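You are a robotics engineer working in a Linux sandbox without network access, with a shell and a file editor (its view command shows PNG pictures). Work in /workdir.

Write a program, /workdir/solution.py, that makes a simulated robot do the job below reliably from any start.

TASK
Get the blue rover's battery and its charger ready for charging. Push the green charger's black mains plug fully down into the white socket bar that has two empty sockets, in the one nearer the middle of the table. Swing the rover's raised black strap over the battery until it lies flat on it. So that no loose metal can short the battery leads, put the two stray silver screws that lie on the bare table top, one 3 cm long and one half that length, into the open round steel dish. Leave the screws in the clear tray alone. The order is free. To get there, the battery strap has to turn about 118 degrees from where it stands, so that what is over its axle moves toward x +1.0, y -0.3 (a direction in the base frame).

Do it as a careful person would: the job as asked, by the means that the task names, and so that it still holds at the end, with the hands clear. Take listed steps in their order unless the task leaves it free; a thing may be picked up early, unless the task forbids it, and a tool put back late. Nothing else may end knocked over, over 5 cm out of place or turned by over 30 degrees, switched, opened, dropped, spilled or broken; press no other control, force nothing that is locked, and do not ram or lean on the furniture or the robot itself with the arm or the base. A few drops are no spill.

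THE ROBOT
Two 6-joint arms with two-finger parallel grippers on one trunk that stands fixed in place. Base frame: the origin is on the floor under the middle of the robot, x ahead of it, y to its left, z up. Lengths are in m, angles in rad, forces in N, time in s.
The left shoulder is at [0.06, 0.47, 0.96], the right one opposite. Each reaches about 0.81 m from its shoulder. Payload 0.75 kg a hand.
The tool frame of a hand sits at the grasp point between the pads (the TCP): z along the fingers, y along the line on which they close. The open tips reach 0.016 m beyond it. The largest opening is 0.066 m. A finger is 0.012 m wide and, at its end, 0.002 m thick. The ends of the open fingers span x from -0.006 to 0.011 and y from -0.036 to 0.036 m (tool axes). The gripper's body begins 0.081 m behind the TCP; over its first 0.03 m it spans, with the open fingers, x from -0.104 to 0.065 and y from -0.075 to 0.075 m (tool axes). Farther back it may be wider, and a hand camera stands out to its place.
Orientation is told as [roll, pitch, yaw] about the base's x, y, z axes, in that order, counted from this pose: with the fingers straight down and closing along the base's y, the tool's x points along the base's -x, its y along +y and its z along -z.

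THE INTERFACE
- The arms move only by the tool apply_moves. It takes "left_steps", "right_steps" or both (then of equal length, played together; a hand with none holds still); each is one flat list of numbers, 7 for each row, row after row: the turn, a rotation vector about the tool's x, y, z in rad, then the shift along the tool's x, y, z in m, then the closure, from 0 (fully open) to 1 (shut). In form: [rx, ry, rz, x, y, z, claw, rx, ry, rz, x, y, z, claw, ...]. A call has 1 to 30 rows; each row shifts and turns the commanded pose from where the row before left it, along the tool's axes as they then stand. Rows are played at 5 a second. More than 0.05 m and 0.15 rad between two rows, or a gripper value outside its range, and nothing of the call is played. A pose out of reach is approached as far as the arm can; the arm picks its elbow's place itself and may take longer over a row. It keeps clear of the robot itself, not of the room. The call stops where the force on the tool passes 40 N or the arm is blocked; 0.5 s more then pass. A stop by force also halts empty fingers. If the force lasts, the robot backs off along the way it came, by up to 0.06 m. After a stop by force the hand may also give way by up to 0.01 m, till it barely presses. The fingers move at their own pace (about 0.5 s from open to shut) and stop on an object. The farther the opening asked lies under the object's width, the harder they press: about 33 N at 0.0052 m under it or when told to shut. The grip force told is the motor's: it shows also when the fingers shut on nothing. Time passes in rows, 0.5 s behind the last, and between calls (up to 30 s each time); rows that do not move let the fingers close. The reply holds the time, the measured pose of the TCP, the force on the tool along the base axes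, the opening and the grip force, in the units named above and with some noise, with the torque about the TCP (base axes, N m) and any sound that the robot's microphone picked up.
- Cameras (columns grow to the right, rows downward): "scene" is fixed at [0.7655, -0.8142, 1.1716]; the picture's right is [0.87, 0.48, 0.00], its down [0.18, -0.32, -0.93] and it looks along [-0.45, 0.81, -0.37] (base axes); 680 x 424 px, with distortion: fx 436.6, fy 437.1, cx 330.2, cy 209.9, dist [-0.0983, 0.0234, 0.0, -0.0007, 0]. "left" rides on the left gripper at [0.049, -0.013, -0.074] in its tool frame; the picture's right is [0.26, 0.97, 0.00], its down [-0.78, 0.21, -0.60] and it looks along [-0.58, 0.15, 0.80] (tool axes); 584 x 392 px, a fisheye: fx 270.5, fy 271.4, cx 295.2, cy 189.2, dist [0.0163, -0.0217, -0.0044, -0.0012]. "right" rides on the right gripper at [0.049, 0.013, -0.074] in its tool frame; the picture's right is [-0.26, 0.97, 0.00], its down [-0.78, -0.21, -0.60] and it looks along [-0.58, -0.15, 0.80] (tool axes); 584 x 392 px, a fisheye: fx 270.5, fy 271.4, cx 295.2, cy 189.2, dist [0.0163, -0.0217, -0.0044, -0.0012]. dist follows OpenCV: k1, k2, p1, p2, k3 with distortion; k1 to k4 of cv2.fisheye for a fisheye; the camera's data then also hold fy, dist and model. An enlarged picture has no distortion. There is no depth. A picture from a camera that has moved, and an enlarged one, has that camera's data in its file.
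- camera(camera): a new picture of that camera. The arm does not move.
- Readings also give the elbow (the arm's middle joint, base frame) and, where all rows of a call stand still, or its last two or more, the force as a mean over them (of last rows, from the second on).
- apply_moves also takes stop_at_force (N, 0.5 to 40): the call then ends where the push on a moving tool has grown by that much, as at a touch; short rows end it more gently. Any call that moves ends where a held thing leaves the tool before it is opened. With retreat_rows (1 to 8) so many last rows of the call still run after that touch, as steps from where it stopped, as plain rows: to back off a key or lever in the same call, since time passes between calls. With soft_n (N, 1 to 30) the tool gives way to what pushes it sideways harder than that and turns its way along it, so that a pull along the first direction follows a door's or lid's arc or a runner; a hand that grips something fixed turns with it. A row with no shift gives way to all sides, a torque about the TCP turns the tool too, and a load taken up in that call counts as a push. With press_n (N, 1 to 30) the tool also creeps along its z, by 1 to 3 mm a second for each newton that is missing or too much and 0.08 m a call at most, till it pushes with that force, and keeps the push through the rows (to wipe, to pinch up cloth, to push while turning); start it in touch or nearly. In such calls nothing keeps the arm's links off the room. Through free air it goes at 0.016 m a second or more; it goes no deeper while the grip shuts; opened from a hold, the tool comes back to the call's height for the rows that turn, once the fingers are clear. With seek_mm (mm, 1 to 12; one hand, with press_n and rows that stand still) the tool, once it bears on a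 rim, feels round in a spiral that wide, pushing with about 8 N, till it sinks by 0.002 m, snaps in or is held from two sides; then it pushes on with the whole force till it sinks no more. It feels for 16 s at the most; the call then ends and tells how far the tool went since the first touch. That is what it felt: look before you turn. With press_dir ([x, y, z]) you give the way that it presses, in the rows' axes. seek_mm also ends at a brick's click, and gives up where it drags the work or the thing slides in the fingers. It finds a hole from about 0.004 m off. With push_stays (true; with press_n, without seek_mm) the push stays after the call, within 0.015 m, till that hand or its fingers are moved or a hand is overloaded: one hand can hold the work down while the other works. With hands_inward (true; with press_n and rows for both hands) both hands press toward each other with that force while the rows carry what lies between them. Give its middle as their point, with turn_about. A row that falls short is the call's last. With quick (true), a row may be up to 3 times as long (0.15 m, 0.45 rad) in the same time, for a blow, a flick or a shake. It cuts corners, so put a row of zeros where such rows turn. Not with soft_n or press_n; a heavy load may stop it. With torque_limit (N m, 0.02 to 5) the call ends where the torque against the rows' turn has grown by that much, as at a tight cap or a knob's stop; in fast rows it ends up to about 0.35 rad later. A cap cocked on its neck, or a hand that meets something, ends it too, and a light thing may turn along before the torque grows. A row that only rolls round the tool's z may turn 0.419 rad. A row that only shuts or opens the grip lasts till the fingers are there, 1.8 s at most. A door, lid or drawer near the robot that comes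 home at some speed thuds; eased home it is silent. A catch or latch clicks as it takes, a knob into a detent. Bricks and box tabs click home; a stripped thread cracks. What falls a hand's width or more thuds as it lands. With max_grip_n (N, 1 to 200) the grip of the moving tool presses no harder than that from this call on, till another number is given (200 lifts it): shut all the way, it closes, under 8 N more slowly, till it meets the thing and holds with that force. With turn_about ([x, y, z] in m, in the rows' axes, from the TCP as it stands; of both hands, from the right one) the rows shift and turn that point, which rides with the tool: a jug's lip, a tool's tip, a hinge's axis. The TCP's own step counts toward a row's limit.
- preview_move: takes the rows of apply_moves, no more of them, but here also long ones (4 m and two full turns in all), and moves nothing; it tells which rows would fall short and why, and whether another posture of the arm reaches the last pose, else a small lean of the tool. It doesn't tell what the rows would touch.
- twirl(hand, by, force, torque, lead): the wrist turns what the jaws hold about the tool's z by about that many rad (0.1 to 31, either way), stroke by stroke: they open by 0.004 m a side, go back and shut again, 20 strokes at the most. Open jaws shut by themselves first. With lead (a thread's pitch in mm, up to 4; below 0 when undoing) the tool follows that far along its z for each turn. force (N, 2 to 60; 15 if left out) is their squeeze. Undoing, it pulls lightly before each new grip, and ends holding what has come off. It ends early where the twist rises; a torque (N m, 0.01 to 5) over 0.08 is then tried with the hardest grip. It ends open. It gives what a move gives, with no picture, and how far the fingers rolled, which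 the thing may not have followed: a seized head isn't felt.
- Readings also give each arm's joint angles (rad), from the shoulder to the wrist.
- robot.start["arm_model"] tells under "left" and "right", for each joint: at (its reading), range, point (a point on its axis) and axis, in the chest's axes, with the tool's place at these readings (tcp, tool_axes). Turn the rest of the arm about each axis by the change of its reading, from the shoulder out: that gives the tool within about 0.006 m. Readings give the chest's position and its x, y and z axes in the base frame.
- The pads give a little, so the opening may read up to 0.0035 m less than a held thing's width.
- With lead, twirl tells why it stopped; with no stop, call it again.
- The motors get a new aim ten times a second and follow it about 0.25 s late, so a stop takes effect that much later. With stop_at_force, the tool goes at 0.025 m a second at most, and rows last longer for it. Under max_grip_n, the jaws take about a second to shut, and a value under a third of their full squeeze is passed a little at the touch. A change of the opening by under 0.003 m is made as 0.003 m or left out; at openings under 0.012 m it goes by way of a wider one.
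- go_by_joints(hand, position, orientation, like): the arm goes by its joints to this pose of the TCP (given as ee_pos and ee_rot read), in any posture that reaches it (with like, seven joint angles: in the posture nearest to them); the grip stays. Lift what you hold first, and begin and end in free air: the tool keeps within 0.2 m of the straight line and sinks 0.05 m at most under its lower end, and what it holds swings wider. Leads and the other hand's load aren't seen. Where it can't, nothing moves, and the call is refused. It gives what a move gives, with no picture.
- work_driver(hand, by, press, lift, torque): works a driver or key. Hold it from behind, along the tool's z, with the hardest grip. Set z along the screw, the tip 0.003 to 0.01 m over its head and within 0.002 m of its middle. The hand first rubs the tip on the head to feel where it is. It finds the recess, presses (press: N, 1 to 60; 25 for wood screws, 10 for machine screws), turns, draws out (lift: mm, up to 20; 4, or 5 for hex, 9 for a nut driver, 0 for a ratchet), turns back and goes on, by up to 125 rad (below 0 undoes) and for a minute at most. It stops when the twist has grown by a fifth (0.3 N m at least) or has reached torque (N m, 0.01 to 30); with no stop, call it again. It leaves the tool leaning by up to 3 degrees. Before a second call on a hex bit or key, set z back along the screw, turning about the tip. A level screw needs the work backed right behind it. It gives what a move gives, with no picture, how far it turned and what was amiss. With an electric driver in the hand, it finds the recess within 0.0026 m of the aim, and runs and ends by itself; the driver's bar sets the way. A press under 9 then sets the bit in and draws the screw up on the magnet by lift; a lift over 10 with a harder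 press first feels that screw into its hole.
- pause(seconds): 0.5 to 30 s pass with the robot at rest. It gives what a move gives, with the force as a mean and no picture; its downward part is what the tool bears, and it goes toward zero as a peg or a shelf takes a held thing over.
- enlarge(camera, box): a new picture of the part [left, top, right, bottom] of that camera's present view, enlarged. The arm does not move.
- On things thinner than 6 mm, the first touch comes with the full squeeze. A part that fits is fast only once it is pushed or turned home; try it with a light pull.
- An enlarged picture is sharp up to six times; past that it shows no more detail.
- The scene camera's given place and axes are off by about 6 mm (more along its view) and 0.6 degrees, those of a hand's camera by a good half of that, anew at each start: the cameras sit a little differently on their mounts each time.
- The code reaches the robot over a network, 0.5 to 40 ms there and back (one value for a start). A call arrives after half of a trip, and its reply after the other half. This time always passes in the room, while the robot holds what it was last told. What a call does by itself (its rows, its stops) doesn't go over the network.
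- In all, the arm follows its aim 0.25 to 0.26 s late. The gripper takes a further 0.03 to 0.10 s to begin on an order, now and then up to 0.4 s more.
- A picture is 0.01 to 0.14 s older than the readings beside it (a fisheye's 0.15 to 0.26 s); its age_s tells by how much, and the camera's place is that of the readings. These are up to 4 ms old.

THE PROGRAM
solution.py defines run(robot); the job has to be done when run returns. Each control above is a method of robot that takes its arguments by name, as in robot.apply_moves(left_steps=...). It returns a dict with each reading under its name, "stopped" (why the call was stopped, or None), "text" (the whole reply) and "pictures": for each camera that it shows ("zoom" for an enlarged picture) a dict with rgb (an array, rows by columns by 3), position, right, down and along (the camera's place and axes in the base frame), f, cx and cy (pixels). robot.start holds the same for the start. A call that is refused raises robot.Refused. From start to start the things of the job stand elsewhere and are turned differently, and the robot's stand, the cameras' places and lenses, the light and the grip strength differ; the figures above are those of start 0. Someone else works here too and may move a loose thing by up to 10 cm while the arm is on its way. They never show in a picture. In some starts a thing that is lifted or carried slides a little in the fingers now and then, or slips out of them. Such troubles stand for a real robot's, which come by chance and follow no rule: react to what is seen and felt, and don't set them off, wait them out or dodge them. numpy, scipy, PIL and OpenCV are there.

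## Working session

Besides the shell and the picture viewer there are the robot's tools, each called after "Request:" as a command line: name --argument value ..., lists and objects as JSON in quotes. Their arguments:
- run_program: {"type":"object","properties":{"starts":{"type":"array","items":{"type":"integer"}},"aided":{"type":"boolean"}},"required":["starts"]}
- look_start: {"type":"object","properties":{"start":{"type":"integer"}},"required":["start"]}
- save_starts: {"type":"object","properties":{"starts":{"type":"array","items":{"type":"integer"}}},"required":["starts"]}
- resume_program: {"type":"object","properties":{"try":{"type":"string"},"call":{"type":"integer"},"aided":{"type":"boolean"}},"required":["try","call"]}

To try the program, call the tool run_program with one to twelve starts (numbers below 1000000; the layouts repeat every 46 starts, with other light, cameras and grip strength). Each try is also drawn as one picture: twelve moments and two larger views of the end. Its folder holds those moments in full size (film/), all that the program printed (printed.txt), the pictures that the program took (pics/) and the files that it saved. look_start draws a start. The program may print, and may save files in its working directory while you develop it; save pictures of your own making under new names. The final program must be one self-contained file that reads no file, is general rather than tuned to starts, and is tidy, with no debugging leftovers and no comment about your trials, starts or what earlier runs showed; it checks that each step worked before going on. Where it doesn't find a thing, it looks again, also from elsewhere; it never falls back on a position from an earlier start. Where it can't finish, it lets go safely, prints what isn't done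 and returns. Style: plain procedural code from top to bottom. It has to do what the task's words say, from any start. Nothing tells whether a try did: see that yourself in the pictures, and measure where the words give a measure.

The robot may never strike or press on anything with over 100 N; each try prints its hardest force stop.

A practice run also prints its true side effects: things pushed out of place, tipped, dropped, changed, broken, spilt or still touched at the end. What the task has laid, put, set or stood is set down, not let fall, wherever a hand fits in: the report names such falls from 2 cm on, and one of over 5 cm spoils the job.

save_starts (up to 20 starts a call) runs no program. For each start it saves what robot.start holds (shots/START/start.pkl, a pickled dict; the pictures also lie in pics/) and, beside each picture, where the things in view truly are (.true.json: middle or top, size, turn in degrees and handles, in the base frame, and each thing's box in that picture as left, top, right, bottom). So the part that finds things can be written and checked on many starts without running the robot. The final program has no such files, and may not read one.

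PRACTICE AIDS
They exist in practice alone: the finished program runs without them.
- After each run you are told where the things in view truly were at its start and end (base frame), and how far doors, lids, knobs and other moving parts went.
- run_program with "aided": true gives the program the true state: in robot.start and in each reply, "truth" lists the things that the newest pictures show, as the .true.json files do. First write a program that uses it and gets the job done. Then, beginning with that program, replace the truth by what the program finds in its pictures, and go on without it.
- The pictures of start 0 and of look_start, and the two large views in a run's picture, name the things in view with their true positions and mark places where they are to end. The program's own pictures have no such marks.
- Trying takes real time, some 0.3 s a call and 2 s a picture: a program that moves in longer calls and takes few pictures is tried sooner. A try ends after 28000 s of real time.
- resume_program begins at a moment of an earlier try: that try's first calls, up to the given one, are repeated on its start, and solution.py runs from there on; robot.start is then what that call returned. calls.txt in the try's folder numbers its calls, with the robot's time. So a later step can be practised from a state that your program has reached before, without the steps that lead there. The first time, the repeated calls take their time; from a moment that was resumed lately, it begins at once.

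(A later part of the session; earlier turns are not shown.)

```bash
cd /workdir && cat src/e_plug.py
```

```text
# ---------------------------------------------------------------- the plug

PLUG_LIFT = 0.036


def measure_socket(shots, guess):
    """The middle of the socket near a place and the direction of its row of holes, if two pictures show it."""
    found = [(shot.eye, *pair) for shot in shots for pair in find_sockets(shot, guess, 0.035, 0.0002)[:1]]
    if len(found) < 2:
        return None
    eyes, centres, rows = np.swapaxes(found, 0, 1)
    return SimpleNamespace(centre=meeting_point(eyes, centres), row=unit(np.sign(rows @ rows[0]) @ rows))


def locate_socket(arm, shots):
    """Finds the bar's two empty sockets and measures the one that is nearer the table's middle."""
    for twist_sign in (-1, 1, -1):
        seen = np.array([centre for shot in shots for centre, _ in find_sockets(shot, np.array([0.45, -0.3]), 0.28, 0.0008)])
        agreed = [centre for centre in seen if np.sum(np.linalg.norm(seen - centre, axis=1) < 0.015) >= 2]
        paired = [centre for centre in agreed if np.any(np.abs(np.linalg.norm(seen - centre, axis=1) - 0.1) < 0.04)]
        DBG('sockets', len(seen), len(agreed), len(paired))
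        if paired:
            guess = max(paired, key=lambda centre: centre[1])
            close = close_looks(arm, guess, 0.04, 0.19)
            socket = measure_socket(close, guess)
            if socket is not None:
                level_arm(arm, shots + close, socket.centre, SOCKET_FACE)
                return measure_socket(close, guess) or socket
        shots += tour(arm, RIGHT_TOUR, twist_sign, enlarged=True)
    raise Trouble("the socket was not found")


def locate_plug(arm, shots, socket, middle, half):
    """Has a close look at what may be the plug in these pictures."""
    on_bench = [place for place in plug_candidates(shots, middle, half)
                if within_reach(arm, place) and place[0] > socket.centre[0] - 0.05]
    for guess in on_bench[:4]:
        close = close_looks(arm, guess, 0.055, 0.22)
        plug = find_plug(close, guess) if len(close) > 1 else None
        if plug is not None and 0.006 < np.linalg.norm(plug.centre - guess) < 0.04:
            plug = find_plug(close, plug.centre)
        if plug is not None and plug.support > 0.7 and TABLE + 0.008 < plug.centre[2] < SOCKET_FACE + 0.042:
            return plug
    return None


def seated_pose(socket):
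    """The plug's centre and axes when it is fully home, with its cord toward the table, where it has slack."""
    return socket.centre + UP * 0.012, turn(UP * heading_of(socket.row * np.sign(socket.row[1])))


def hand_for(hold, centre, rot):
    """The hand's pose that brings the held plug to this pose."""
    hand = rot @ hold.rot.T
    return centre - hand @ hold.centre, hand


def plan_plug(arm, plug, seat):
    """The best way to take the plug: the hand's pose, and the plug's place in the hand."""
    plans = []
    for flip, pitch, roll in product((0, np.pi), np.arange(-8, 9) * 0.1, np.arange(-3, 4) * 0.08):
        in_hand = (turn(X * pitch) @ turn(UP * flip) @ FINGERS_DOWN @ turn(UP * np.pi / 2)).T
        hold = SimpleNamespace(centre=PAD_MIDDLE - UP * 0.004, rot=in_hand)
        grasp, plugged = hand_for(hold, plug.centre, plug.rot @ turn(Y * roll)), hand_for(hold, *seat)
        leans = np.arccos(np.clip([-grasp[1][2, 2], -plugged[1][2, 2]], -1, 1))
        if leans.max() < 0.85 and all(reachable(arm, tip + UP * up, rot) for tip, rot in (grasp, plugged) for up in (-0.005, 0.06)):
            first, last = inverse(arm, *grasp)[5], inverse(arm, *plugged)[5]
            cost = leans @ [1, 1.5] + 3 * abs(roll) + 0.2 * abs(last - first - 0.3) + 0.1 * (abs(first) + abs(last))
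            plans.append((cost, grasp, hold))
    if not plans:
        raise Trouble("the plug lies where it cannot be taken")
    return min(plans, key=lambda plan: plan[0])[1:]


def refit_plug(shot, centre, rot, spread):
    plug = fit_plug(shot.eye[None], outline_rays(shot, centre), centre, rot, np.array(spread))
    KEEP('refit', shot, centre, plug)
    DBG('refit', ((plug.centre - centre) @ rot * 1000).round(1), np.degrees(turn_vector(rot.T @ plug.rot)).round(1), plug.support)
    return plug


def plug_in_hand(arm, hold, play):
    """Measures how the plug sits between the fingers; play is how far it may have swivelled there."""
    tip, rot = pose(arm)
    shot = zoom(arm, tip + rot @ hold.centre, 0.042)
    tip, rot = shot.hand
    plug = refit_plug(shot, tip + rot @ hold.centre, rot @ hold.rot, [0.0005, 0.003, 0.003, play, 0.01, 0.01])
    return hold if plug.support < 0.3 else SimpleNamespace(centre=rot.T @ (plug.centre - tip), rot=rot.T @ plug.rot)


def holds_plug(arm):
    return arm.closure == 1 and 0.03 < opening(arm) < 0.04


def take_plug(arm, plug, tip, rot):
    """Grips the plug at this pose of the hand, after a last look at it."""
    travel(arm, tip - rot[:, 2] * 0.05, rot)
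    settle(arm)
    again = refit_plug(zoom(arm, plug.centre, 0.05), plug.centre, plug.rot, [0.002] * 3 + [0.02] * 3)
    if again.support < 0.6 or np.linalg.norm(again.centre - plug.centre) > 0.006:
        raise Trouble("the plug was not where it had been seen")
    set_fingers(arm, 0.05)
    if not glide(arm, tip + again.centre - plug.centre, step=0.01):
        raise Trouble("the way to the plug was blocked")
    settle(arm)
    set_fingers(arm, 0.0)
    if not holds_plug(arm):
        raise Trouble("the plug was not gripped")


def carry_plug(arm, tip, rot, step, **options):
    glide(arm, tip, rot, step=step, **options)
    if not holds_plug(arm):
        raise Trouble("the plug slipped from the fingers")


def push_home(arm, tip, carried):
    """Pushes down ever harder, till the plug snaps home or the robot's force limit is reached."""
    arm.heard = ""
    for depth in (0.004, 0.009, 0.013, 0.017, 0.022):
        free = glide(arm, tip - UP * depth, step=0.002, free=False)
        STATE(arm, 'push %.1f %s' % ((pose(arm)[0] - tip)[2] * 1000, arm.heard))
        if "snap" in arm.heard or not free or carried and not holds_plug(arm):
            break
    left = (pose(arm)[0] - tip)[2]
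    glide(arm, tip + UP * left, step=0.004, free=False)
    return "snap" in arm.heard and left < 0.005, left


def find_holes(arm, hold, seat):
    """Lowers the pins onto the holes, a little elsewhere each time, till they sink in. Tells the hand's goal."""
    for attempt, (across, lengthwise) in enumerate([(0, 0), (0, 0), (0, 1.5), (0, -1.5), (1.3, 0), (-1.3, 0), (0, 3), (0, -3)]):
        tip, rot = hand_for(hold, *seat)
        carry_plug(arm, tip + UP * PLUG_LIFT, rot, 0.012)
        hold = plug_in_hand(arm, hold, 0.1 if attempt else 0.05)
        tip, rot = hand_for(hold, *seat)
        tip = tip + seat[1] @ [across, lengthwise, 0] * 0.001
        carry_plug(arm, tip + UP * (PIN_LENGTH + 0.003), rot, 0.004)
        settle(arm, 0.0006)
        STATE(arm, 'above')
        carry_plug(arm, tip + UP * 0.009, rot, 0.002, free=False, rest=1)
        STATE(arm, 'in %.1f' % ((pose(arm)[0] - tip)[2] * 1000))
        if (pose(arm)[0] - tip)[2] < 0.0155:
            return tip
    raise Trouble("the pins did not find the holes")


def insert_plug(arm, hold, seat):
    """Brings the plug in nose first, so that its cord trails behind. True if it snapped home in the hand."""
    for _ in range(3):
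        tip, rot = hand_for(hold, *seat)
        carry_plug(arm, forward(arm, arm.aim)[0] * [1, 1, 0] + UP * (tip[2] + PLUG_LIFT), None, 0.008)
        carry_plug(arm, tip + UP * PLUG_LIFT + seat[1] @ [0.04, -0.1, 0], rot, 0.02)
        snapped, left = push_home(arm, find_holes(arm, hold, seat), True)
        if snapped or left < 0.001:
            return snapped
    raise Trouble("the plug did not go fully home")


def press_plug(arm, socket):
    """Pushes on the plug's back with the fingertips. True if it snaps home or lies that low already."""
    rot = leaning(arm, socket.centre, 0.0)
    back = socket.centre + UP * 0.024 - rot @ PAD_MIDDLE
    travel(arm, back + UP * 0.02, rot)
    set_fingers(arm, 0.012)
    settle(arm)
    snapped, left = push_home(arm, back, False)
    return snapped or -0.005 < left < 0.0015


def plug_once(arm, plug, socket):
    seat = seated_pose(socket)
    if np.linalg.norm(plug.centre - seat[0]) < 0.006 and press_plug(arm, socket):
        return
    let_go(arm)
    grasp, hold = plan_plug(arm, plug, seat)
    DBG('plug grasp', inverse(arm, *grasp).round(2), inverse(arm, *hand_for(hold, *seat)).round(2))
    take_plug(arm, plug, *grasp)
    try:
        snapped = insert_plug(arm, hold, seat)
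    except Trouble:
        if holds_plug(arm):
            travel(arm, *grasp)
        raise
    let_go(arm)
    if not snapped and not press_plug(arm, socket):
        raise Trouble("the plug did not go fully home")


def plug_in(arm, shots, socket):
    middle, half = np.array([0.53, -0.23, TABLE]), 0.22
    for attempt in range(7):
        plug = locate_plug(arm, shots, socket, middle, half)
        try:
            if plug is None:
                raise Trouble("the plug was not found")
            return plug_once(arm, plug, socket)
        except Trouble as trouble:
            DBG('TROUBLE', trouble)
            reason, last_place = trouble, pose(arm)[0]
        finally:
            let_go(arm)
        if plug is None:
            middle, half = np.array([0.53, -0.23, TABLE]), 0.27
            shots = tour(arm, RIGHT_TOUR, (-1) ** attempt)
        else:
            middle, half = last_place, 0.15
            shots = tour(arm, circle(middle))
    raise reason
```

```bash
cd /workdir && cat src/f_screw.py src/z_main.py dev/wrap.py
```

```text
# ---------------------------------------------------------------- the screws

END_ON = 0.45


def locate_dish(arm, shots, middle):
    """The centre of the dish's rim, from these pictures or else from new ones."""
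    for twist_sign in (1, -1, 1):
        dish = find_dish(shots, middle, 0.17)
        if dish is not None:
            return dish
        shots = tour(arm, RIGHT_TOUR, twist_sign)
    raise Trouble("the dish was not found")


def locate_screw(arm, candidates, wanted, dish):
    """Has a close look at one candidate after the other, till one is a screw that is still wanted."""
    while candidates:
        place = candidates.pop(0)
        if within_reach(arm, place) and np.linalg.norm((place - dish)[:2]) > DISH_RADIUS - 0.004:
            shots = close_looks(arm, place, 0.042, 0.19, lean=LOOKING_BACK)
            screw = find_screw(shots, place, 0.014) if len(shots) > 1 else None
            if screw is not None and screw.name in wanted and glints(shots, screw):
                return screw
    return None


def high_edges(socket, dish):
    """Points along the upper edges of the socket bar, the seated plug and the dish, which the fingers have to miss."""
    steps = np.linspace(-1, 1, 73)[:, None]
    sides = [socket.centre + socket.row * SOCKET_BAR_HALF[0] * steps + np.cross(UP, socket.row) * SOCKET_BAR_HALF[1] * side
             for side in (-1, 1)]
    centre, rot = seated_pose(socket)
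    plug = centre + UP * PLUG_HALF[2] - rot[:, 1] * 0.025 * (1 + steps)
    return np.vstack(sides + [plug] + [dish + DISH_RADIUS * along(np.pi * step) for step in steps[:, 0]])


def finger_overlap(tip, rot, width, points):
    """How deep the points reach into the wedge of the fingers at this opening."""
    x, y, z = ((points - tip) @ rot - PAD_MIDDLE).T
    return np.max(np.min([0.008 - 0.3 * z - np.abs(x), width / 2 + 0.004 - 0.45 * z - np.abs(y), -z], axis=0))


def plan_screw(arm, screw, edges, bias):
    """The hand's pose and opening for a screw: as upright as the arm's reach and the things around allow.

    Both fingertips have to get down to the table, so the line on which they close stays nearly level.
    Where the hand must lean, that line lies askew to the screw, which turns as the fingers shut.
    A screw too short for that is taken by its ends.
    """
    length = SCREWS[screw.name]
    skews = [(skew, 0.4 * abs(skew - bias) + 0.5 * skew ** 2) for skew in np.arange(-10, 11) * 0.1 if abs(skew) < 35 * length]
    skews += [(np.pi / 2, END_ON - bias)] if length < 0.02 else []
    plans = []
    for (skew, doubt), pitch, roll, flip in product(skews, np.arange(-15, 9) * 0.05, np.arange(-3, 4) * 0.08, (0, np.pi)):
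        rot = turn(UP * (screw.yaw + skew + flip)) @ turn(Y * pitch) @ turn(X * roll) @ FINGERS_DOWN
        low_corner = PAD_MIDDLE + X * np.clip(-0.014 * rot[2, 0], -0.0035, 0.0035)
        tip = screw.centre - rot @ (low_corner - UP * 0.002)
        width = SCREW_OPENING + min(0.01 * abs(np.tan(skew)), length - 0.003)
        cost = (doubt + abs(pitch) + pitch ** 2 + 1.5 * abs(roll) + 20 * roll ** 2
                + 250 * max(finger_overlap(tip, rot, width, edges), 0) + 0.1 * rot[:, 0] @ along(outward(arm, tip)))
        plans.append((cost, tip, rot, width))
    for _, tip, rot, width in sorted(plans, key=lambda plan: plan[0]):
        if all(reachable(arm, point, rot) for point in (tip, tip + way_back(rot) * 0.09)):
            DBG('grasp', 'skew %d pitch %d roll %d' % tuple(np.degrees([wrapped(heading_of(rot[:, 1]) - screw.yaw + np.pi / 2, np.pi), *np.arcsin(rot[2, :2])])), 'over', finger_overlap(tip, rot, width, edges), inverse(arm, tip, rot).round(2))
            return tip, rot, width
    raise Trouble(f"the {screw.name} lies out of reach")


def touch_table(arm, tip):
    """Lowers the fingertips in small steps, till they stay behind their aim because they are on the table."""
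    rot = forward(arm, arm.aim)[1]
    way = -UP - 0.15 * along(outward(arm, tip))
    corners = PAD_MIDDLE + [[x, y * (opening(arm) / 2 + 0.002), 0] for x in (-0.0055, 0.0055) for y in (-1, 1)]
    tip = tip * [1, 1, 0] + UP * (TABLE - np.min(corners @ rot[2]))
    firm = 0.005 * np.linalg.norm((tip - arm.shoulder)[:2])
    glide(arm, tip - way * 0.017, step=0.008)
    settle(arm, tries=3)
    for clearance in (0.012, 0.008, 0.005):
        glide(arm, tip - way * clearance, step=0.003)
        STATE(arm, 'over screw')
    for depth in np.arange(-0.002, 0.0101, 0.002):
        before = (pose(arm)[0] - tip)[2]
        free = glide(arm, tip + way * depth, step=0.003, free=False)
        height = (pose(arm)[0] - tip)[2]
        STATE(arm, 'touch %.1f' % (height * 1000))
        if not free or before - height < 0.0007 and firm - depth < height < 0.003:
            break


def take_screw(arm, screw, tip, rot, width):
    """Sets the fingertips on the table on either side of the screw, after a last look at it, and shuts them."""
    travel(arm, tip + way_back(rot) * 0.045, rot)
    settle(arm, 0.002)
    again = find_screw([zoom(arm, screw.centre, 0.032)], screw.centre, 0.008)
    if again is None or again.name != screw.name or abs(wrapped(again.yaw - screw.yaw, np.pi)) > 0.3:
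        raise Trouble(f"the {screw.name} was not where it had been seen")
    tip = tip + (again.centre - screw.centre) / 2
    set_fingers(arm, width)
    touch_table(arm, tip)
    SCENE(arm, tip, screw.name)
    arm.closure = 1.0
    glide(arm, forward(arm, arm.aim)[0] - UP * width / 2 * abs(rot[2, 1]), step=0.001, free=False, rest=4, max_grip_n=6)
    STATE(arm, 'soft')
    set_fingers(arm, 0.0, max_grip_n=200)
    STATE(arm, 'shut %.1f' % ((pose(arm)[0] - tip)[2] * 1000))
    SCENE(arm, tip, screw.name)
    glide(arm, tip + way_back(rot) * 0.042, step=0.006)
    STATE(arm, 'lifted')
    if not holds_screw(arm):
        raise Trouble(f"the {screw.name} was not gripped")


def holds_screw(arm):
    return arm.closure == 1 and 0.0007 < opening(arm) < 0.017


def carry_screw(arm, tip, rot, step):
    for pace in (1, 0.5):
        free = swing(arm, tip, rot, step * pace)
        if not holds_screw(arm):
            raise Trouble("a screw slipped from the fingers")
        if free:
            return


def pose_in_dish(arm, dish, aside):
    """The most upright pose of the hand low in the dish, so far aside from its middle."""
    out = outward(arm, dish)
    for lean in np.arange(0, 0.8, 0.05):
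        rot = leaning(arm, dish, out, lean)
        tip = dish * [1, 1, 0] + along(out + np.pi / 2) * aside + UP * (DISH_FLOOR + 0.009) - rot @ PAD_MIDDLE
        if reachable(arm, tip, rot) and reachable(arm, tip + UP * 0.035, rot):
            return tip, rot
    raise Trouble("the dish stands out of reach")


def put_in_dish(arm, dish, aside):
    """Carries the held screw over the dish, makes sure of the dish, and lets the screw go just over its floor."""
    for _ in range(3):
        tip, rot = pose_in_dish(arm, dish, aside)
        carry_screw(arm, tip + UP * 0.028, rot, 0.015)
        shot = look(arm)
        KEEP('overdish', shot, dish)
        if find_dish([shot], dish, 0.006, least=0.35) is not None:
            carry_screw(arm, tip, rot, 0.005)
            STATE(arm, 'in dish')
            set_fingers(arm, opening(arm) + 0.009)
            glide(arm, tip + UP * 0.028, step=0.008)
            return
        dish = find_dish([shot], dish, 0.12)
        if dish is None:
            break
    raise Trouble("the dish was not where it had been seen")


def move_screw(arm, screw, socket, dish, aside, bias):
    """One go at a screw. If the dish cannot take it, it is laid back. Tells where it last was, and if it was carried."""
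    carried = False
    try:
        tip, rot, width = plan_screw(arm, screw, high_edges(socket, dish), bias)
        take_screw(arm, screw, tip, rot, width)
        carried = True
        put_in_dish(arm, dish, aside)
    except Trouble as trouble:
        DBG('TROUBLE', trouble)
        if holds_screw(arm):
            swing(arm, tip + UP * 0.04, rot, 0.015)
            glide(arm, tip + UP * 0.004, step=0.005, free=False)
    last_place = pose(arm)[0] if carried else screw.centre
    let_go(arm)
    return last_place, carried


def look_into_dish(arm, dish):
    """Where the dish stands now, and how much of its floor is covered."""
    shots = close_looks(arm, dish - UP * 0.008, 0.06, 0.2, AROUND[:2])
    seen = find_dish(shots, dish, 0.015, least=0.55)
    if seen is None:
        seen = locate_dish(arm, tour(arm, circle(dish)), dish)
        shots = close_looks(arm, seen - UP * 0.008, 0.06, 0.2, AROUND[:2])
    KEEP('indish', shots, seen)
    DBG('filled', filled_area(shots, seen) * 1e6)
    return seen, filled_area(shots, seen)


def clear_screws(arm, socket):
    """Searches the table for the screws and moves one after the other, till both show in the dish."""
    wanted, candidates, dish = set(SCREWS), [], np.array([0.58, -0.24, DISH_RIM])
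    tours = failures = covered = 0
    while wanted and failures < 12:
        screw = locate_screw(arm, candidates, wanted, dish)
        if screw is None:
            if tours == 4:
                break
            shots = tour(arm, RIGHT_TOUR, (-1) ** tours, enlarged=True)
            dish = locate_dish(arm, shots, dish)
            candidates = screw_candidates(shots)[:10]
            KEEP('tiles', shots, dish)
            tours += 1
            continue
        aside = 0.008 if len(wanted) == 2 else -0.008
        last_place, carried = move_screw(arm, screw, socket, dish, aside, (0, 0, 0.4, -0.4)[failures % 4])
        if carried:
            before, (dish, covered) = covered, look_into_dish(arm, dish)
            if covered > before + SCREW_AREA:
                wanted.remove(screw.name)
                continue
        failures += 1
        shots = tour(arm, circle(last_place), enlarged=True)
        nearby = screw_candidates(shots)[:4] + [screw.centre]
        candidates = sorted(nearby, key=lambda place: np.linalg.norm(place - last_place)) + candidates
    if wanted:
        raise Trouble(" and ".join(f"the {name}" for name in sorted(wanted)) + " did not show in the dish")


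# ---------------------------------------------------------------- the job

def survey(arm):
    """Calibrates the arm over its half of the bench. Returns the pictures and the socket."""
    shots = calibrated_tour(arm, RIGHT_TOUR)
    socket = locate_socket(arm, shots)
    KEEP('tour', shots, arm, socket)
    return shots, socket


def do(arm, name, step, *arguments):
    """Carries out one step of the job and returns its result, or else prints that it is not done."""
    try:
        return step(arm, *arguments)
    except (Trouble, arm.robot.Refused) as trouble:
        print(f"Not done: {name} ({trouble}).")
        return None


def run(robot):
    left, right = new_arm(robot, "left"), new_arm(robot, "right")
    do(right, "taking the right hand aside", park)
    do(left, "folding the battery strap down", fold_strap)
    do(left, "taking the left hand aside", park)
    surveyed = do(right, "plugging the charger in and putting the screws into the dish", survey)
    if surveyed is not None:
        shots, socket = surveyed
        do(right, "plugging the charger in", plug_in, shots, socket)
        do(right, "putting the screws into the dish", clear_screws, socket)
    do(right, "taking the right hand aside", park)


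_inner_run = run
_KEPT = []
_LOUD = ('TROUBLE',)
def DBG(*a):
    line = ' '.join(str(np.round(v, 4) if isinstance(v, (np.ndarray, float, np.floating)) else v) for v in a)
    open('dbg.txt', 'a').write('%d %s\n' % (len(CALLS), line))
    if a[0] in _LOUD: print(len(CALLS), line)
def STATE(arm, tag):
    tip, rot = pose(arm)
    DBG(tag, 'tip', (tip * 1000).round(1), 'err', ((tip - forward(arm, arm.aim)[0]) * 1000).round(1), 'F', arm.reply[arm.name + '_wrist_force'], 'w', opening(arm), arm.reply['stopped'])
def SCENE(arm, point, name):
    if 'truth' not in arm.robot.start: return
    p = arm.robot.start['pictures']['scene']
    l = (point - p['position']) @ picture_axes(p)
    u, v = l[:2] / l[2] * p['f'] + [p['cx'], p['cy']]
    v = min(v - 15, 380)
    arm.robot.enlarge(camera='scene', box=[int(u - 60), int(v - 40), int(u + 60), int(v + 40)])
    t = TRUTH.get(name)
    if t: DBG('   true', name, t['centre'], t['yaw'], t['tilt'])
def KEEP(tag, *a):
    import copy
    def strip(v):
        if isinstance(v, SimpleNamespace) and hasattr(v, 'robot'):
            return SimpleNamespace(**{k: copy.deepcopy(x) for k, x in vars(v).items() if k not in ('robot', 'reply')})
        return v
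    _KEPT.append((tag, len(CALLS), *map(strip, a)))
_LEAD = []
def LEADLOG(arm, driven, free):
    _LEAD.append((arm.name, len(CALLS), arm.aim.copy(), arm.heading.copy(), driven.copy(), lead(arm, arm.aim), joints(arm), arm.offset.copy(), free))
def run(robot):
    import pickle
    np.set_printoptions(suppress=True, linewidth=200)
    log = []
    class Tap:
        start = robot.start
        Refused = robot.Refused
        truth = {t['name']: t for t in robot.start.get('truth', [])}
        def __getattr__(self, name):
            def call(**k):
                r = getattr(robot, name)(**k)
                for t in r.get('truth', []) or []: Tap.truth[t['name']] = t
                log.append((name, k, {a: b for a, b in r.items() if a != 'pictures'}))
                return r
            return call
    global CALLS, TRUTH
    CALLS = log
    TRUTH = Tap.truth
    try:
        _inner_run(Tap())
    finally:
        pickle.dump((robot.start, log, Tap.truth, _KEPT, _LEAD), open('calls.pkl', 'wb'))
```

```bash
cd /workdir && cat src/b_calib.py src/d_strap.py
```

```text
# ---------------------------------------------------------------- calibration

def grey(rgb):
    return rgb.mean(axis=2, dtype=np.float32)


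def tamed(miss):
    """Misses as they count in a robust fit: large ones hardly more than moderate ones."""
    return np.sign(miss) * np.sqrt(np.log1p(miss ** 2))


def finger_corners(shots):
    """The pixels of the open fingers' near corners. The fingers are what stays dark in all pictures."""
    brightest = np.max([grey(shot.rgb) for shot in shots], axis=0)
    height, width = brightest.shape
    level = 0.62 * np.median(brightest[height // 8:height // 2, width // 3:2 * width // 3])
    fine = cv2.resize(brightest, None, fx=4, fy=4, interpolation=cv2.INTER_CUBIC)[:height * 3]
    dark = cv2.morphologyEx((fine < level).astype(np.uint8), cv2.MORPH_OPEN, np.ones((3, 3)))
    labels = ndimage.label(dark)[0]
    rows, columns = np.nonzero(np.isin(labels, labels[-1]) & (labels > 0))
    pixels = (np.column_stack([columns, rows]) + 0.5) / 4 - 0.5
    corners = []
    for side in (-1, 1):
        inward = side * (width / 2 - pixels[:, 0])
        near = pixels[(-130 < inward) & (inward < 0) & (pixels[:, 1] > 70)]
        corners.append(near[np.argsort(near @ [side * 0.7, 1.0])[:3]].mean(axis=0))
    return np.array(corners)


def features(shot, middle):
    """SIFT points of a picture, taken from its view from above: their places there, rays and descriptors."""
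    grid = level_grid(middle, 0.3, 0.0008)
    pixels = project(shot, grid).astype(np.float32)
    above = cv2.cvtColor(sample(shot.rgb, pixels), cv2.COLOR_RGB2GRAY)
    usable = np.uint8(shown(shot, grid) & (np.linalg.norm(grid - shot.eye, axis=-1) < 0.55))
    points, descriptors = cv2.SIFT_create(1500, contrastThreshold=0.02).detectAndCompute(
        above, cv2.erode(usable, np.ones((13, 13))))
    places = np.array([point.pt for point in points])
    return places * 0.0008, local_rays(shot, sample(pixels, places[None])[0]), descriptors


def matched_rays(shots, middle):
    """For points seen in two pictures: both pictures' numbers and both rays."""
    found = [features(shot, middle) for shot in shots]
    numbers, rays = [], []
    for i, j in zip(*np.triu_indices(len(shots), 1)):
        pairs = np.array([(best.queryIdx, best.trainIdx)
                          for best, second in cv2.BFMatcher().knnMatch(found[i][2], found[j][2], k=2)
                          if best.distance < 0.7 * second.distance], int).reshape(-1, 2)
        pairs = pairs[np.linalg.norm(found[i][0][pairs[:, 0]] - found[j][0][pairs[:, 1]], axis=1) < 0.07]
        if len(pairs) >= 8:
            pairs = pairs[::len(pairs) // 80 + 1]
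            numbers += [(i, j)] * len(pairs)
            rays += list(np.stack([found[i][1][pairs[:, 0]], found[j][1][pairs[:, 1]]], axis=1))
    return np.array(numbers), np.array(rays)


def calibrate(arm, shots, middle):
    """Finds the joints' offsets and the camera's seat that make all pictures agree."""
    corners = finger_corners(shots)
    numbers, rays = matched_rays(shots, middle)
    seat, seat_axes = arm.mount
    corner_points = np.array([FINGER_CORNER * [1, side, 1] for side in (-1, 1)])
    spread = np.r_[[0.03] * 6, [0.004] * 3, [0.006] * 3, [0.0015] * 6 * len(shots)]

    def mount(x):
        return seat + x[6:9], turn(x[9:12]) @ seat_axes

    def misses(x):
        place, axes = mount(x)
        hands = [forward(arm, shot.readings + x[:6] + play) for shot, play in zip(shots, x[12:].reshape(-1, 6))]
        eyes = np.array([tip + rot @ place for tip, rot in hands])[numbers]
        sights = np.einsum("npij,npj->npi", np.array([rot @ axes for _, rot in hands])[numbers], rays)
        across = np.cross(unit(eyes[:, 1] - eyes[:, 0])[:, None], sights)
        return np.sum(across[:, 0] * sights[:, 1], axis=1) / np.sqrt(np.sum(across ** 2, axis=(1, 2))) * shots[0].focal[0]

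    def residuals(y, scale):
        x = np.r_[y, np.zeros(len(spread) - len(y))] * spread
        place, axes = mount(x)
        seen = to_pixels(shots[0], (corner_points - place) @ axes)
        return np.r_[0.7 * tamed(misses(x) / scale), 4 * tamed((seen - corners).ravel() / (4 * scale)), y]

    y = np.zeros(12)
    for scale in (10.0, 3.0, 1.0):
        y = least_squares(residuals, y, args=(scale,), max_nfev=15).x
    x = least_squares(residuals, np.r_[y, np.zeros(6 * len(shots))], args=(0.5,), max_nfev=10).x * spread
    arm.aim = arm.aim + x[:6] - arm.offset
    arm.offset, arm.mount = x[:6], mount(x)
    arm.dbg = dict(x=x, y=y*spread[:12], n=len(numbers), med=np.median(np.abs(misses(x))), corners=corners)
    return np.mean(np.abs(misses(x)) < 1.0) > 0.5


def level_arm(arm, shots, landmark, height):
    """Corrects the shoulder's offset, which the pictures alone hardly tell, by a landmark's known height."""
    tilt = np.eye(6)[1] * (landmark[2] - height) / np.linalg.norm((landmark - arm.shoulder)[:2])
    DBG('level', arm.name, landmark[2] - height)
    arm.offset, arm.aim = arm.offset + tilt, arm.aim + tilt
    for shot in shots:
        place_camera(arm, shot)


# ---------------------------------------------------------------- getting to know the bench

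# Places to look at: x, y, height, the hand's twist and its sideways lean.
LEFT_TOUR = [(0.40, 0.10, 0.78, 0.3, 0.0), (0.55, 0.08, 0.78, -0.5, -0.2), (0.55, 0.20, 0.84, 1.0, 0.25),
             (0.55, 0.32, 0.84, 1.5, -0.2), (0.42, 0.34, 0.84, 0.5, 0.3), (0.45, 0.28, 0.88, -0.6, -0.3),
             (0.62, 0.28, 0.85, -1.1, 0.2), (0.58, 0.50, 0.84, 0.0, -0.25), (0.50, 0.27, 0.84, 0.3, 0.0)]
RIGHT_TOUR = [(0.42, -0.10, 0.74, 0.0, 0.25), (0.42, -0.26, 0.74, -1.0, -0.2), (0.42, -0.42, 0.74, 0.2, 0.3),
              (0.56, -0.42, 0.74, 1.2, -0.25), (0.70, -0.42, 0.74, 0.3, 0.2), (0.70, -0.26, 0.74, -0.7, 0.0),
              (0.56, -0.26, 0.74, -1.3, 0.3), (0.56, -0.10, 0.74, 0.0, -0.3), (0.70, -0.10, 0.74, 0.7, 0.2),
              (0.66, 0.04, 0.74, 0.0, 0.0), (0.52, 0.04, 0.74, 1.0, 0.2)]


AROUND = [(0.0, 0.0), (0.5, 0.45), (-0.5, -0.45)]


def tour(arm, places, twist_sign=1, enlarged=False):
    shots = []
    for *point, twist, sideways in places:
        goal = stance(arm, np.array(point), 0.29, twist * twist_sign, sideways * twist_sign, LOOKING_BACK if enlarged else UPRIGHT)
        if goal is not None:
            travel(arm, *goal)
            shots.append(zoom(arm, np.array(point), 0.145) if enlarged else look(arm))
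    return shots


def circle(point):
    """A short tour round one place."""
    return [(*point[:2], TABLE, twist, 0.7 * sideways) for twist, sideways in AROUND]


def calibrated_tour(arm, places):
    """Tours the bench until the arm is calibrated, and returns the pictures."""
    shots = []
    for twist_sign in (1, -1):
        shots += tour(arm, places, twist_sign)
        if calibrate(arm, shots, np.mean(places, axis=0)[:3] + UP * 0.01):
            return [place_camera(arm, shot) for shot in shots]
    raise Trouble(f"the {arm.name} hand's pictures do not fit together")


def close_looks(arm, point, radius, distance, angles=AROUND, lean=UPRIGHT):
    """Enlarged pictures of a place from several sides."""
    shots = []
    for twist, sideways in angles:
        goal = stance(arm, point, distance, twist, sideways, lean) or stance(arm, point, distance + 0.06, twist, sideways, lean)
        if goal is not None:
            travel(arm, *goal)
            shots.append(zoom(arm, point, radius))
    return shots


def within_reach(arm, point):
    return 0.25 < np.linalg.norm((point - arm.shoulder)[:2]) < FARTHEST


def let_go(arm):
    """Opens the fingers enough to free what they hold, and wide once they are up."""
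    if arm.closure == 1 and opening(arm) > 0.0005:
        set_fingers(arm, opening(arm) + 0.012)
    rise(arm)
    if arm.closure > 0:
        set_fingers(arm, FULL_OPENING)


def park(arm):
    """Takes the hand aside, clear of the bench's things and of the other arm."""
    let_go(arm)
    tip, rot = forward(arm, arm.aim)
    swing(arm, tip + way_back(rot) * max(0.93 - tip[2], 0.0), rot)
    travel(arm, np.array([0.33, -0.45 * arm.side, 1.03]), FINGERS_DOWN)


# ---------------------------------------------------------------- the strap

def upright_enough(arm, points, yaw):
    """The most upright hand at this yaw that reaches all these points."""
    for lean in np.arange(0.25, 0.9, 0.05):
        rot = leaning(arm, points[0], yaw, lean)
        if all(reachable(arm, point, rot) for point in points):
            return rot
    raise Trouble("out of reach")


def push_strap(arm, hinge, across, depth):
    """Comes down behind the strap, sweeps it over with the fingertips and presses it flat. Tells how low they got."""
    behind = hinge - across * 0.052 + UP * 0.033
    arc = [hinge + 0.033 * (across * np.cos(angle) + UP * np.sin(angle)) for angle in np.radians([90, 65, 40, 20])]
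    pressed = hinge + across * 0.033 - UP * depth
    rot = upright_enough(arm, [behind, behind + UP * 0.06, pressed, pressed + UP * 0.07], heading_of(across))
    centred = -rot @ PAD_MIDDLE
    travel(arm, behind + centred + UP * 0.06, rot)
    set_fingers(arm, 0.006)
    settle(arm, 0.002)
    if glide(arm, behind + centred, step=0.015) and all(glide(arm, point + centred, step=0.008, free=False) for point in arc):
        glide(arm, pressed + centred, step=0.004, free=False, rest=3)
    height = pose(arm)[0][2] - hinge[2]
    glide(arm, pose(arm)[0] * [1, 1, 0] + UP * (hinge[2] + 0.065), step=0.015)
    set_fingers(arm, FULL_OPENING)
    return height


def strap_is_flat(arm, hinge, across):
    """True if, seen from all sides, no green of the label shows where the flat strap lies."""
    band = hinge + np.linspace(0.012, 0.04, 15)[:, None, None] * across + np.linspace(-0.004, 0.004, 5)[:, None] * np.cross(UP, across)
    shots = close_looks(arm, hinge + across * 0.025, 0.06, 0.24)
    green = [np.mean(is_green(sample(shot.rgb, project(shot, band)))) for shot in shots]
    KEEP('strap', shots, hinge, across)
    DBG('strap green', np.array(green))
    return len(shots) > 1 and max(green) < 0.1


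def fold_strap(arm):
    shots = calibrated_tour(arm, LEFT_TOUR)
    for attempt in range(4):
        battery = find_battery(shots, np.mean(LEFT_TOUR, axis=0))
        if battery is not None:
            level_arm(arm, shots, lifted_into_focus(shots, battery[0] + battery[1] * LABEL_WHITE / 2, 0.018), BATTERY_TOP)
            seam, lengthwise = find_battery(shots, battery[0]) or battery
            across = np.cross(lengthwise, UP)
            hinge = seam + lengthwise * HINGE_ALONG + across * HINGE_ACROSS
            height = push_strap(arm, hinge, across, 0.008 + 0.003 * attempt)
            DBG('strap height', height)
            if strap_is_flat(arm, hinge, across) and height < 0.011:
                return
        shots = tour(arm, LEFT_TOUR, (-1) ** (attempt + 1))
    raise Trouble("the battery was not found" if battery is None else "the strap does not lie flat")
```

```bash
cd /workdir && cat src/c_find.py; cat dev/show.sh; ls runs | tail -30; ls dev
```

```text
# ---------------------------------------------------------------- finding things

def merged_from_above(shots, grid):
    """The median of several pictures on a level grid: sharp for what lies at the grid's height."""
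    views = [from_above(shot, grid) for shot in shots]
    count = np.sum([seen for _, seen in views], axis=0)
    ordered = np.sort([np.where(seen[..., None], rgb, 255) for rgb, seen in views], axis=0)
    return np.take_along_axis(ordered, (count // 2)[None, ..., None], axis=0)[0] * (count > 0)[..., None].astype(np.uint8)


def lifted_into_focus(shots, point, radius):
    """The point moved up or down to where the pictures agree best on the flat patch around it."""
    rises = np.arange(-0.014, 0.0141, 0.0005)
    patch = level_grid(point, radius, 0.0007)
    useful = [shot for shot in shots if from_above(shot, patch)[1].all()]
    if len(useful) < 2:
        return point
    agreement = []
    for rise in rises:
        views = np.array([grey(from_above(shot, patch + UP * rise)[0]).ravel() for shot in useful])
        agreement.append(np.linalg.norm(unit(views - views.mean(axis=1, keepdims=True)).sum(axis=0)))
    return point + UP * rises[np.argmax(ndimage.gaussian_filter1d(agreement, 2))]


def meeting_point(eyes, points):
    """The point nearest to all the lines from the eyes through the points."""
    rays = unit(np.subtract(points, eyes))
    across = np.eye(3) - rays[:, :, None] * rays[:, None, :]
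    return np.linalg.lstsq(across.sum(axis=0), np.einsum("nij,nj->i", across, eyes), rcond=None)[0]


def disc(radius, cell):
    size = 2 * int(round(radius / cell)) + 1
    return cv2.getStructuringElement(cv2.MORPH_ELLIPSE, (size, size))


def peaks(score, radius, least):
    """Rows and columns of the local maxima, best first."""
    found = np.argwhere((score >= ndimage.maximum_filter(score, 2 * radius + 1)) & (score > least))
    return [tuple(place) for place in found[np.argsort(-score[tuple(found.T)])]]


def is_green(rgb):
    return (rgb[..., 1] > 1.2 * rgb[..., 0] + 2) & (rgb[..., 1] > 1.05 * rgb[..., 2])


def find_battery(shots, middle):
    """Where the green and white halves of the battery's label meet, and the direction toward the white."""
    cell = 0.0015
    grid = level_grid(np.array([*middle[:2], BATTERY_TOP]), 0.27, cell)
    rgb = merged_from_above(shots, grid)
    white = np.float32((rgb.min(axis=2) > 0.7 * rgb.max(axis=2)) & (grey(rgb) > 0.55 * np.percentile(grey(rgb), 98)))
    green = np.float32(is_green(rgb))
    offsets = level_grid(np.zeros(3), 0.09, cell)
    best = 1.3, None
    for angle in np.radians(np.arange(0, 360, 2)):
        score = 0
        for mask, length in ((white, LABEL_WHITE), (green, -LABEL_GREEN)):
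            beyond = np.maximum(np.abs(offsets @ along(angle) - length / 2) - abs(length) / 2,
                                np.abs(offsets @ along(angle + np.pi / 2)) - LABEL_WIDTH / 2)
            inside, border = beyond < 0, (0 <= beyond) & (beyond < 0.006)
            score = score + cv2.filter2D(mask, -1, inside / inside.sum() - border / border.sum())
        if score.max() > best[0]:
            best = score.max(), (grid.reshape(-1, 3)[score.argmax()], along(angle))
    return best[1]


def find_sockets(shot, middle, half, cell):
    """Pairs of dark holes in a plain bright face: each pair's middle and direction."""
    grid = level_grid(np.array([*middle[:2], SOCKET_FACE]), half, cell)
    rgb, seen = from_above(shot, grid)
    image = cv2.GaussianBlur(grey(rgb), (0, 0), 0.0004 / cell) + 1
    face = cv2.morphologyEx(image, cv2.MORPH_CLOSE, np.ones(disc(0.005, cell).shape))
    darkness = np.where(seen & (face > 0.35 * np.percentile(face, 90)), 1 - image / face, -1)
    holes = []
    for place in peaks(cv2.GaussianBlur(darkness, (0, 0), 0.0012 / cell), int(0.004 / cell), 0.2):
        window = tuple(slice(max(k - int(0.008 / cell), 0), k + int(0.008 / cell) + 1) for k in place)
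        distance = np.linalg.norm(grid[window] - grid[place], axis=-1)
        if np.abs(darkness[window][(0.0055 < distance) & (distance < 0.008)]).max() < 0.3 * darkness[place]:
            weight = np.maximum(darkness[window] - 0.4 * darkness[place], 0) * (distance < 0.005)
            holes.append(np.tensordot(weight, grid[window], 2) / weight.sum())
    return [((a + b) / 2, unit(b - a)) for k, a in enumerate(holes) for b in holes[:k]
            if abs(np.linalg.norm(b - a) - PIN_SPACING) < 0.002]


def edge_directions(image, blur, faint):
    """The slopes of an image as complex numbers of twice their angle: of size one, unless they are faint."""
    smooth = cv2.GaussianBlur(image, (0, 0), blur)
    slope = np.gradient(smooth, axis=1) + 1j * np.gradient(smooth, axis=0)
    return slope ** 2 / (np.abs(slope) ** 2 + faint ** 2)


def find_dish(shots, middle, half, least=0.47):
    """The centre of the dish's rim: a circle of its size whose edge shows all the way round."""
    cell = 0.001
    grid = level_grid(np.array([*middle[:2], DISH_RIM]), half + DISH_RADIUS + 0.01, cell)
    offsets = level_grid(np.zeros(3), DISH_RADIUS + 0.004, cell)
    ring = np.exp(-((np.linalg.norm(offsets, axis=-1) - DISH_RADIUS) / 0.001) ** 2)
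    votes = looks = 0
    for shot in shots:
        rgb, seen = from_above(shot, grid)
        edge = edge_directions(np.log(grey(rgb) + 20), 0.7, 0.02) * seen
        angle = 2 * np.arctan2(offsets[..., 1], offsets[..., 0])
        votes += cv2.filter2D(edge.real, -1, ring * np.cos(angle)) + cv2.filter2D(edge.imag, -1, ring * np.sin(angle))
        looks += cv2.filter2D(seen.astype(np.float32), -1, ring)
    score = votes / np.maximum(looks, 0.8 * ring.sum()) * (np.abs(grid - middle)[..., :2].max(axis=-1) < half)
    best = np.unravel_index(score.argmax(), score.shape)
    DBG('dish', grid[best], score[best])
    return grid[best] if score[best] > least else None


def steel_marks(shot, grid):
    """Maps on a level grid: likeness to a small steel part, unlikeness to bare table, and the direction of edges."""
    cell = np.linalg.norm(grid[0, 1] - grid[0, 0])
    rgb, seen = from_above(shot, grid)
    fine = np.log(cv2.GaussianBlur(np.float32(rgb), (0, 0), 0.6) + 8)
    ground = cv2.medianBlur(rgb, 2 * int(0.007 / cell) + 1) + np.float32(8)
    tint = cv2.GaussianBlur(fine - np.log(ground), (0, 0), 0.0003 / cell)
    contrast = np.clip(cv2.morphologyEx(grey(fine), cv2.MORPH_GRADIENT, disc(0.0008, cell)) / 0.5, 0, 1)
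    bluish = np.clip((tint[..., 2] - tint[..., 0]) / 0.06, -1, 1)
    coloured = np.clip((np.ptp(tint, axis=2) - 0.25) / 0.15, 0, 1)
    black = np.clip((-0.8 - grey(tint)) / 0.3, 0, 1)
    bare = seen & (grey(ground) > 0.27 * np.percentile(grey(shot.rgb), 85))
    steel = (0.65 * contrast + 0.35 * bluish - 1.5 * np.maximum(coloured, 0.6 * black)) * bare
    grain = edge_directions(grey(fine), 0.0002 / cell, 75 * cell) * bare
    return np.float32([steel, np.where(bare, contrast, 1), grain.real, grain.imag])


def screw_match(marks, cell, length, yaw):
    """How well a screw with its head toward yaw explains the marks round each cell."""
    steel, clutter, *grain = marks
    offsets = level_grid(np.zeros(3), length / 2 + 0.006, cell)
    ahead, aside = offsets @ along(yaw), np.abs(offsets @ along(yaw + np.pi / 2))
    off_shaft = np.maximum(np.abs(ahead + 0.0014) - length / 2 + 0.0014, aside - 0.0017)
    outside = np.minimum(off_shaft, np.maximum(np.abs(ahead - length / 2 + 0.0014) - 0.0014, aside - 0.003))
    shaft, body = np.clip(0.5 - off_shaft / cell, 0, 1), np.clip(0.5 - outside / cell, 0, 1)
    border = (0.0015 < outside) & (outside < 0.0045)
    ends = border & (aside < 0.002)
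    lengthwise = -grain[0] * np.cos(2 * yaw) - grain[1] * np.sin(2 * yaw)
    return (0.6 * cv2.filter2D(steel, -1, body / body.sum())
            + 0.5 * cv2.filter2D(np.float32(lengthwise), -1, shaft / shaft.sum() - 0.7 * ends / ends.sum())
            - 0.7 * cv2.filter2D(clutter, -1, 0.7 * border / border.sum() + 0.3 * ends / ends.sum()))


def lone_marks(shot):
    """Marks of about a screw's size that lie by themselves on the table: each one's place and likeness to steel."""
    middle = on_level(shot, np.array(shot.rgb.shape[1::-1]) / 2, TABLE + 0.002)
    grid = level_grid(middle, 0.17, 0.0005)
    steel, clutter = steel_marks(shot, grid)[:2]
    marks = []
    for level in (0.2, 0.35, 0.55, 0.85):
        labels = ndimage.label(cv2.morphologyEx(np.uint8(clutter > level), cv2.MORPH_CLOSE, disc(0.001, 0.0005)))[0]
        for label, box in enumerate(ndimage.find_objects(labels), 1):
            if 18 <= max(labels[box].shape) <= 80:
                window = tuple(slice(max(part.start - 14, 0), part.stop + 14) for part in box)
                gap = ndimage.distance_transform_edt(labels[window] != label, 0.0005)
                points = grid[window][gap == 0]
                width, length = np.sqrt(12 * np.abs(np.linalg.eigvalsh(np.cov(points[:, :2].T))))
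                if 0.009 < length < 0.04 and 0.0025 < width < 0.012:
                    around = np.percentile(clutter[window][(0.002 < gap) & (gap < 0.006)], 93)
                    marks.append((points.mean(axis=0), np.mean(steel[window][gap == 0]) - around))
    return marks


def screw_candidates(shots):
    """Places that may hold a screw, first those that several pictures agree on."""
    views = [lone_marks(shot) for shot in shots]
    rated = [(place, sum(max([0] + [likeness * np.exp(-(np.linalg.norm(other - place) / 0.005) ** 2)
                                    for other, likeness in view]) for view in views))
             for view in views for place, likeness in view if likeness > 0.05]
    found = []
    for place, _ in sorted(rated, key=lambda mark: -mark[1]):
        if all(np.linalg.norm(place - other) > 0.018 for other in found):
            found.append(place)
    return found


def find_screw(shots, middle, half):
    """The screw that close pictures show near a place: its name, centre and the yaw of its head."""
    fine = level_grid(np.array([*middle[:2], TABLE + 0.002]), half + 0.02, 0.00025)
    grid, near = fine[::2, ::2], np.abs(fine - middle)[::2, ::2, :2].max(axis=-1) < half
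    views = [[cv2.GaussianBlur(mark, (3, 3), 0)[::2, ::2] for mark in steel_marks(shot, fine)] for shot in shots]
    marks = np.mean(views, axis=0)
    best = SimpleNamespace(score=-1)
    for name, yaw in product(SCREWS, np.arange(60) * np.pi / 30):
        score = screw_match(marks, 0.0005, SCREWS[name], yaw) * near
        if score.max() > best.score:
            best = SimpleNamespace(name=name, yaw=yaw, score=score.max(), centre=grid.reshape(-1, 3)[score.argmax()])
    close = np.linalg.norm(grid - best.centre, axis=-1) < 0.002
    best.least = np.median([screw_match(view, 0.0005, SCREWS[best.name], best.yaw)[close].max() for view in views])
    KEEP('screw', shots, middle, half, best)
    DBG('screw', best.name, best.centre, round(np.degrees(best.yaw)), best.score, best.least)
    return best if best.score > 0.3 and best.least > 0.2 else None


def glints(shots, screw):
    """True if thin highlights show on it, as they do on steel and not on a shadow's edge or on print."""
    grid = level_grid(screw.centre, SCREWS[screw.name] / 2, 0.00025)
    body = np.abs((grid - screw.centre) @ along(screw.yaw + np.pi / 2)) < 0.003
    views = [np.log(cv2.GaussianBlur(grey(from_above(shot, grid)[0]), (0, 0), 0.6) + 8) for shot in shots]
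    return np.mean([np.percentile(cv2.morphologyEx(view, cv2.MORPH_TOPHAT, disc(0.001, 0.00025))[body], 92)
                    for view in views]) > 0.06


def filled_area(shots, dish):
    """The area of the dish's floor on which all these pictures show something."""
    grid = level_grid(np.array([*dish[:2], DISH_FLOOR + 0.002]), 0.04, 0.00025)
    marked = np.min([steel_marks(shot, grid)[1] for shot in shots], axis=0) > 0.3
    return np.sum(marked & (np.linalg.norm((grid - dish)[..., :2], axis=-1) < 0.025)) * 0.00025 ** 2


def plug_candidates(shots, middle, half):
    """Places of colourless dark lumps of the plug's size, on the table or on the socket bar, best first."""
    cell, found = 0.002, []
    radius = np.linalg.norm(level_grid(np.zeros(3), 0.05, cell), axis=-1)
    core, border = radius < 0.016, (0.033 < radius) & (radius < 0.046)
    for ground in (TABLE, SOCKET_FACE):
        grid = level_grid(np.array([*middle[:2], ground + 0.032]), half, cell)
        rgb = merged_from_above(shots, grid).astype(np.float32)
        dark = np.float32(grey(rgb) < 0.4 * np.percentile(grey(rgb), 70))
        coloured = np.float32(np.ptp(rgb, axis=2) > 0.45 * rgb.max(axis=2) + 10)
        score = (cv2.filter2D(dark - coloured, -1, core / core.sum())
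                 - cv2.filter2D(dark + coloured, -1, border / border.sum()))
        found += [(score[place] - 5 * (ground - TABLE), grid[place]) for place in peaks(score, 15, 0.3)]
    return [place for _, place in sorted(found, key=lambda lump: -lump[0])]


def brightness(shot):
    """The picture in grey, as a share of what its bright parts show."""
    image = cv2.GaussianBlur(grey(shot.rgb), (0, 0), 1.0)
    return image / np.percentile(image, 85)


def outline_rays(shot, middle):
    """Rays along the sharp edges near a point that have something thick and dark on its side."""
    image = brightness(shot)
    slope = np.stack([cv2.Sobel(np.log(image + 0.08), -1, *way) / 8 for way in ((1, 0), (0, 1))], axis=-1)
    ridges = cv2.Canny(*np.int16(np.moveaxis(slope, -1, 0) * 1000), 45, 70, L2gradient=True) > 0
    if not ridges.any():
        return np.zeros((0, 3))
    pixels, outwards = np.argwhere(ridges)[:, ::-1], unit(slope[ridges])
    millimetre = shot.focal[0] * 0.001 / np.linalg.norm(middle - shot.eye)
    within = pixels[:, None] - outwards[:, None] * np.arange(2, 12)[:, None] * millimetre
    thick = np.sort(sample(image, within), axis=1)[:, -3] < 0.52
    offset = pixels - project(shot, middle)
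    facing = np.sum(unit(offset) * outwards, axis=1) > 0.45
    pixels = pixels[thick & facing & (np.linalg.norm(offset, axis=1) < 42 * millimetre)]
    rays = local_rays(shot, np.random.default_rng(0).permutation(pixels)) @ shot.axes.T
    return rays[shown(shot, shot.eye + rays)][:200]


def plug_gaps(centre, rot, eyes, rays):
    """How far each ray passes outside the plug's rounded body."""
    starts, ways = (eyes - centre) @ rot, rays @ rot
    edge_normals = unit(np.cross(ways[:, None], np.eye(3)) + 1e-12)
    first = unit(np.cross(ways, [0.3, 0.5, 0.7]))[:, None]
    angles = np.linspace(0, np.pi, 14, endpoint=False)[:, None]
    normals = np.hstack([edge_normals, first * np.cos(angles) + np.cross(ways[:, None], first) * np.sin(angles)])
    reach = np.abs(normals) @ (PLUG_HALF - PLUG_ROUNDING) + PLUG_ROUNDING
    return np.max(np.abs(np.einsum("nkj,nj->nk", normals, starts)) - reach, axis=1)


def fit_plug(eyes, rays, centre, rot, spread):
    """Fits the plug's body to its outline, from a pose that is known to within spread (shift, then turn).

    The fit's support is the share of the body's outline that was seen.
    """
    def moved(y):
        return centre + rot @ (y * spread)[:3], rot @ turn((y * spread)[3:])

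    def residuals(y, scale):
        return np.r_[0.5 * tamed(plug_gaps(*moved(y), eyes, rays) / scale), y]

    y = np.zeros(6)
    for scale in (0.004, 0.0015, 0.0005):
        fit = least_squares(residuals, y, args=(scale,), max_nfev=10)
        y = fit.x
    centre, rot = moved(y)
    views, view = np.unique(eyes, axis=0, return_inverse=True)
    sector = heading_of((rays - unit(centre - eyes)).T) // (np.pi / 10) + 20 * view.ravel()
    support = len(set(sector[np.abs(plug_gaps(centre, rot, eyes, rays)) < 0.001])) / (20 * len(views))
    return SimpleNamespace(centre=centre, rot=rot, cost=fit.cost, support=support)


def darkness_at(shots, plug, points):
    """The share of some points of the plug's own frame that the pictures show as dark."""
    places = (plug.centre + points @ plug.rot.T)[None]
    return np.mean([sample(brightness(shot), project(shot, places)) < 0.45 for shot in shots])


def find_plug(shots, middle):
    """The plug's pose: x along its row of pins, the cord toward -y, the pins toward -z."""
    outlines = [outline_rays(shot, middle) for shot in shots]
    eyes = np.repeat([shot.eye for shot in shots], [len(rays) for rays in outlines], axis=0)
    rays = np.vstack(outlines)
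    if len(rays) < 60 * len(shots):
        return None
    spread = np.array([0.02] * 3 + [0.5] * 3)
    plug = min((fit_plug(eyes[::3], rays[::3], middle, turn(UP * yaw), spread) for yaw in np.arange(4) * np.pi / 4),
               key=lambda fit: fit.cost)
    sleeve = np.array([[x, -y, z] for x, z in ((-0.003, 0), (0.003, 0), (0, -0.003), (0, 0.003)) for y in (0.024, 0.028, 0.032)])
    turned = [fit_plug(eyes, rays, plug.centre, plug.rot @ turn(UP * k * np.pi / 2), spread) for k in range(4)]
    plug = max(turned, key=lambda fit: darkness_at(shots, fit, sleeve) - fit.cost / len(rays))
    KEEP('plug', shots, middle, plug)
    DBG('plug', plug.centre, np.degrees(Rotation.from_matrix(plug.rot).as_euler('ZYX')).round(1), plug.support)
    return plug
# compact view of a run's log:  show.sh DIR [pattern to drop]
sed -E 's/ None$//; s/ tip \[[^]]*\]//; s/ +/ /g' /workdir/runs/$1/dbg.txt | grep -vE "${2:-^$}" | cut -c1-130
007_start3
007_start4
007_start5
007_start8
008_start0
008_start3
009_start0
009_start1
009_start13
009_start28
010_start0
010_start1
011_start0
011_start1
012_start0
013_start0
013_start1
013_start15
014_start1
014_start12
014_start24
014_start8
015_start10
015_start18
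015_start24
015_start28
015_start5
015_start7
016_start28
017_start28
a.png
a0.png
a5.png
anchor.py
b.png
ba.py
ba0.txt
ba1.txt
ba2.txt
body.py
build.sh
c.png
env.py
fing.py
fing2.py
fitk.py
geo.py
lib0.py
lib1.py
m0.png
m12.png
m18.png
m24.png
m6.png
mkres.py
mont.py
show.sh
summ.py
t1.py
t10.py
t11.py
t12.py
t13.py
t14.py
t15.py
t16.py
t17.py
t18.py
t19.py
t2.py
t20.py
t21.py
t3.py
t4.py
t5.py
t6.py
t7.py
t8.py
t9.py
tr.py
wrap.py
```

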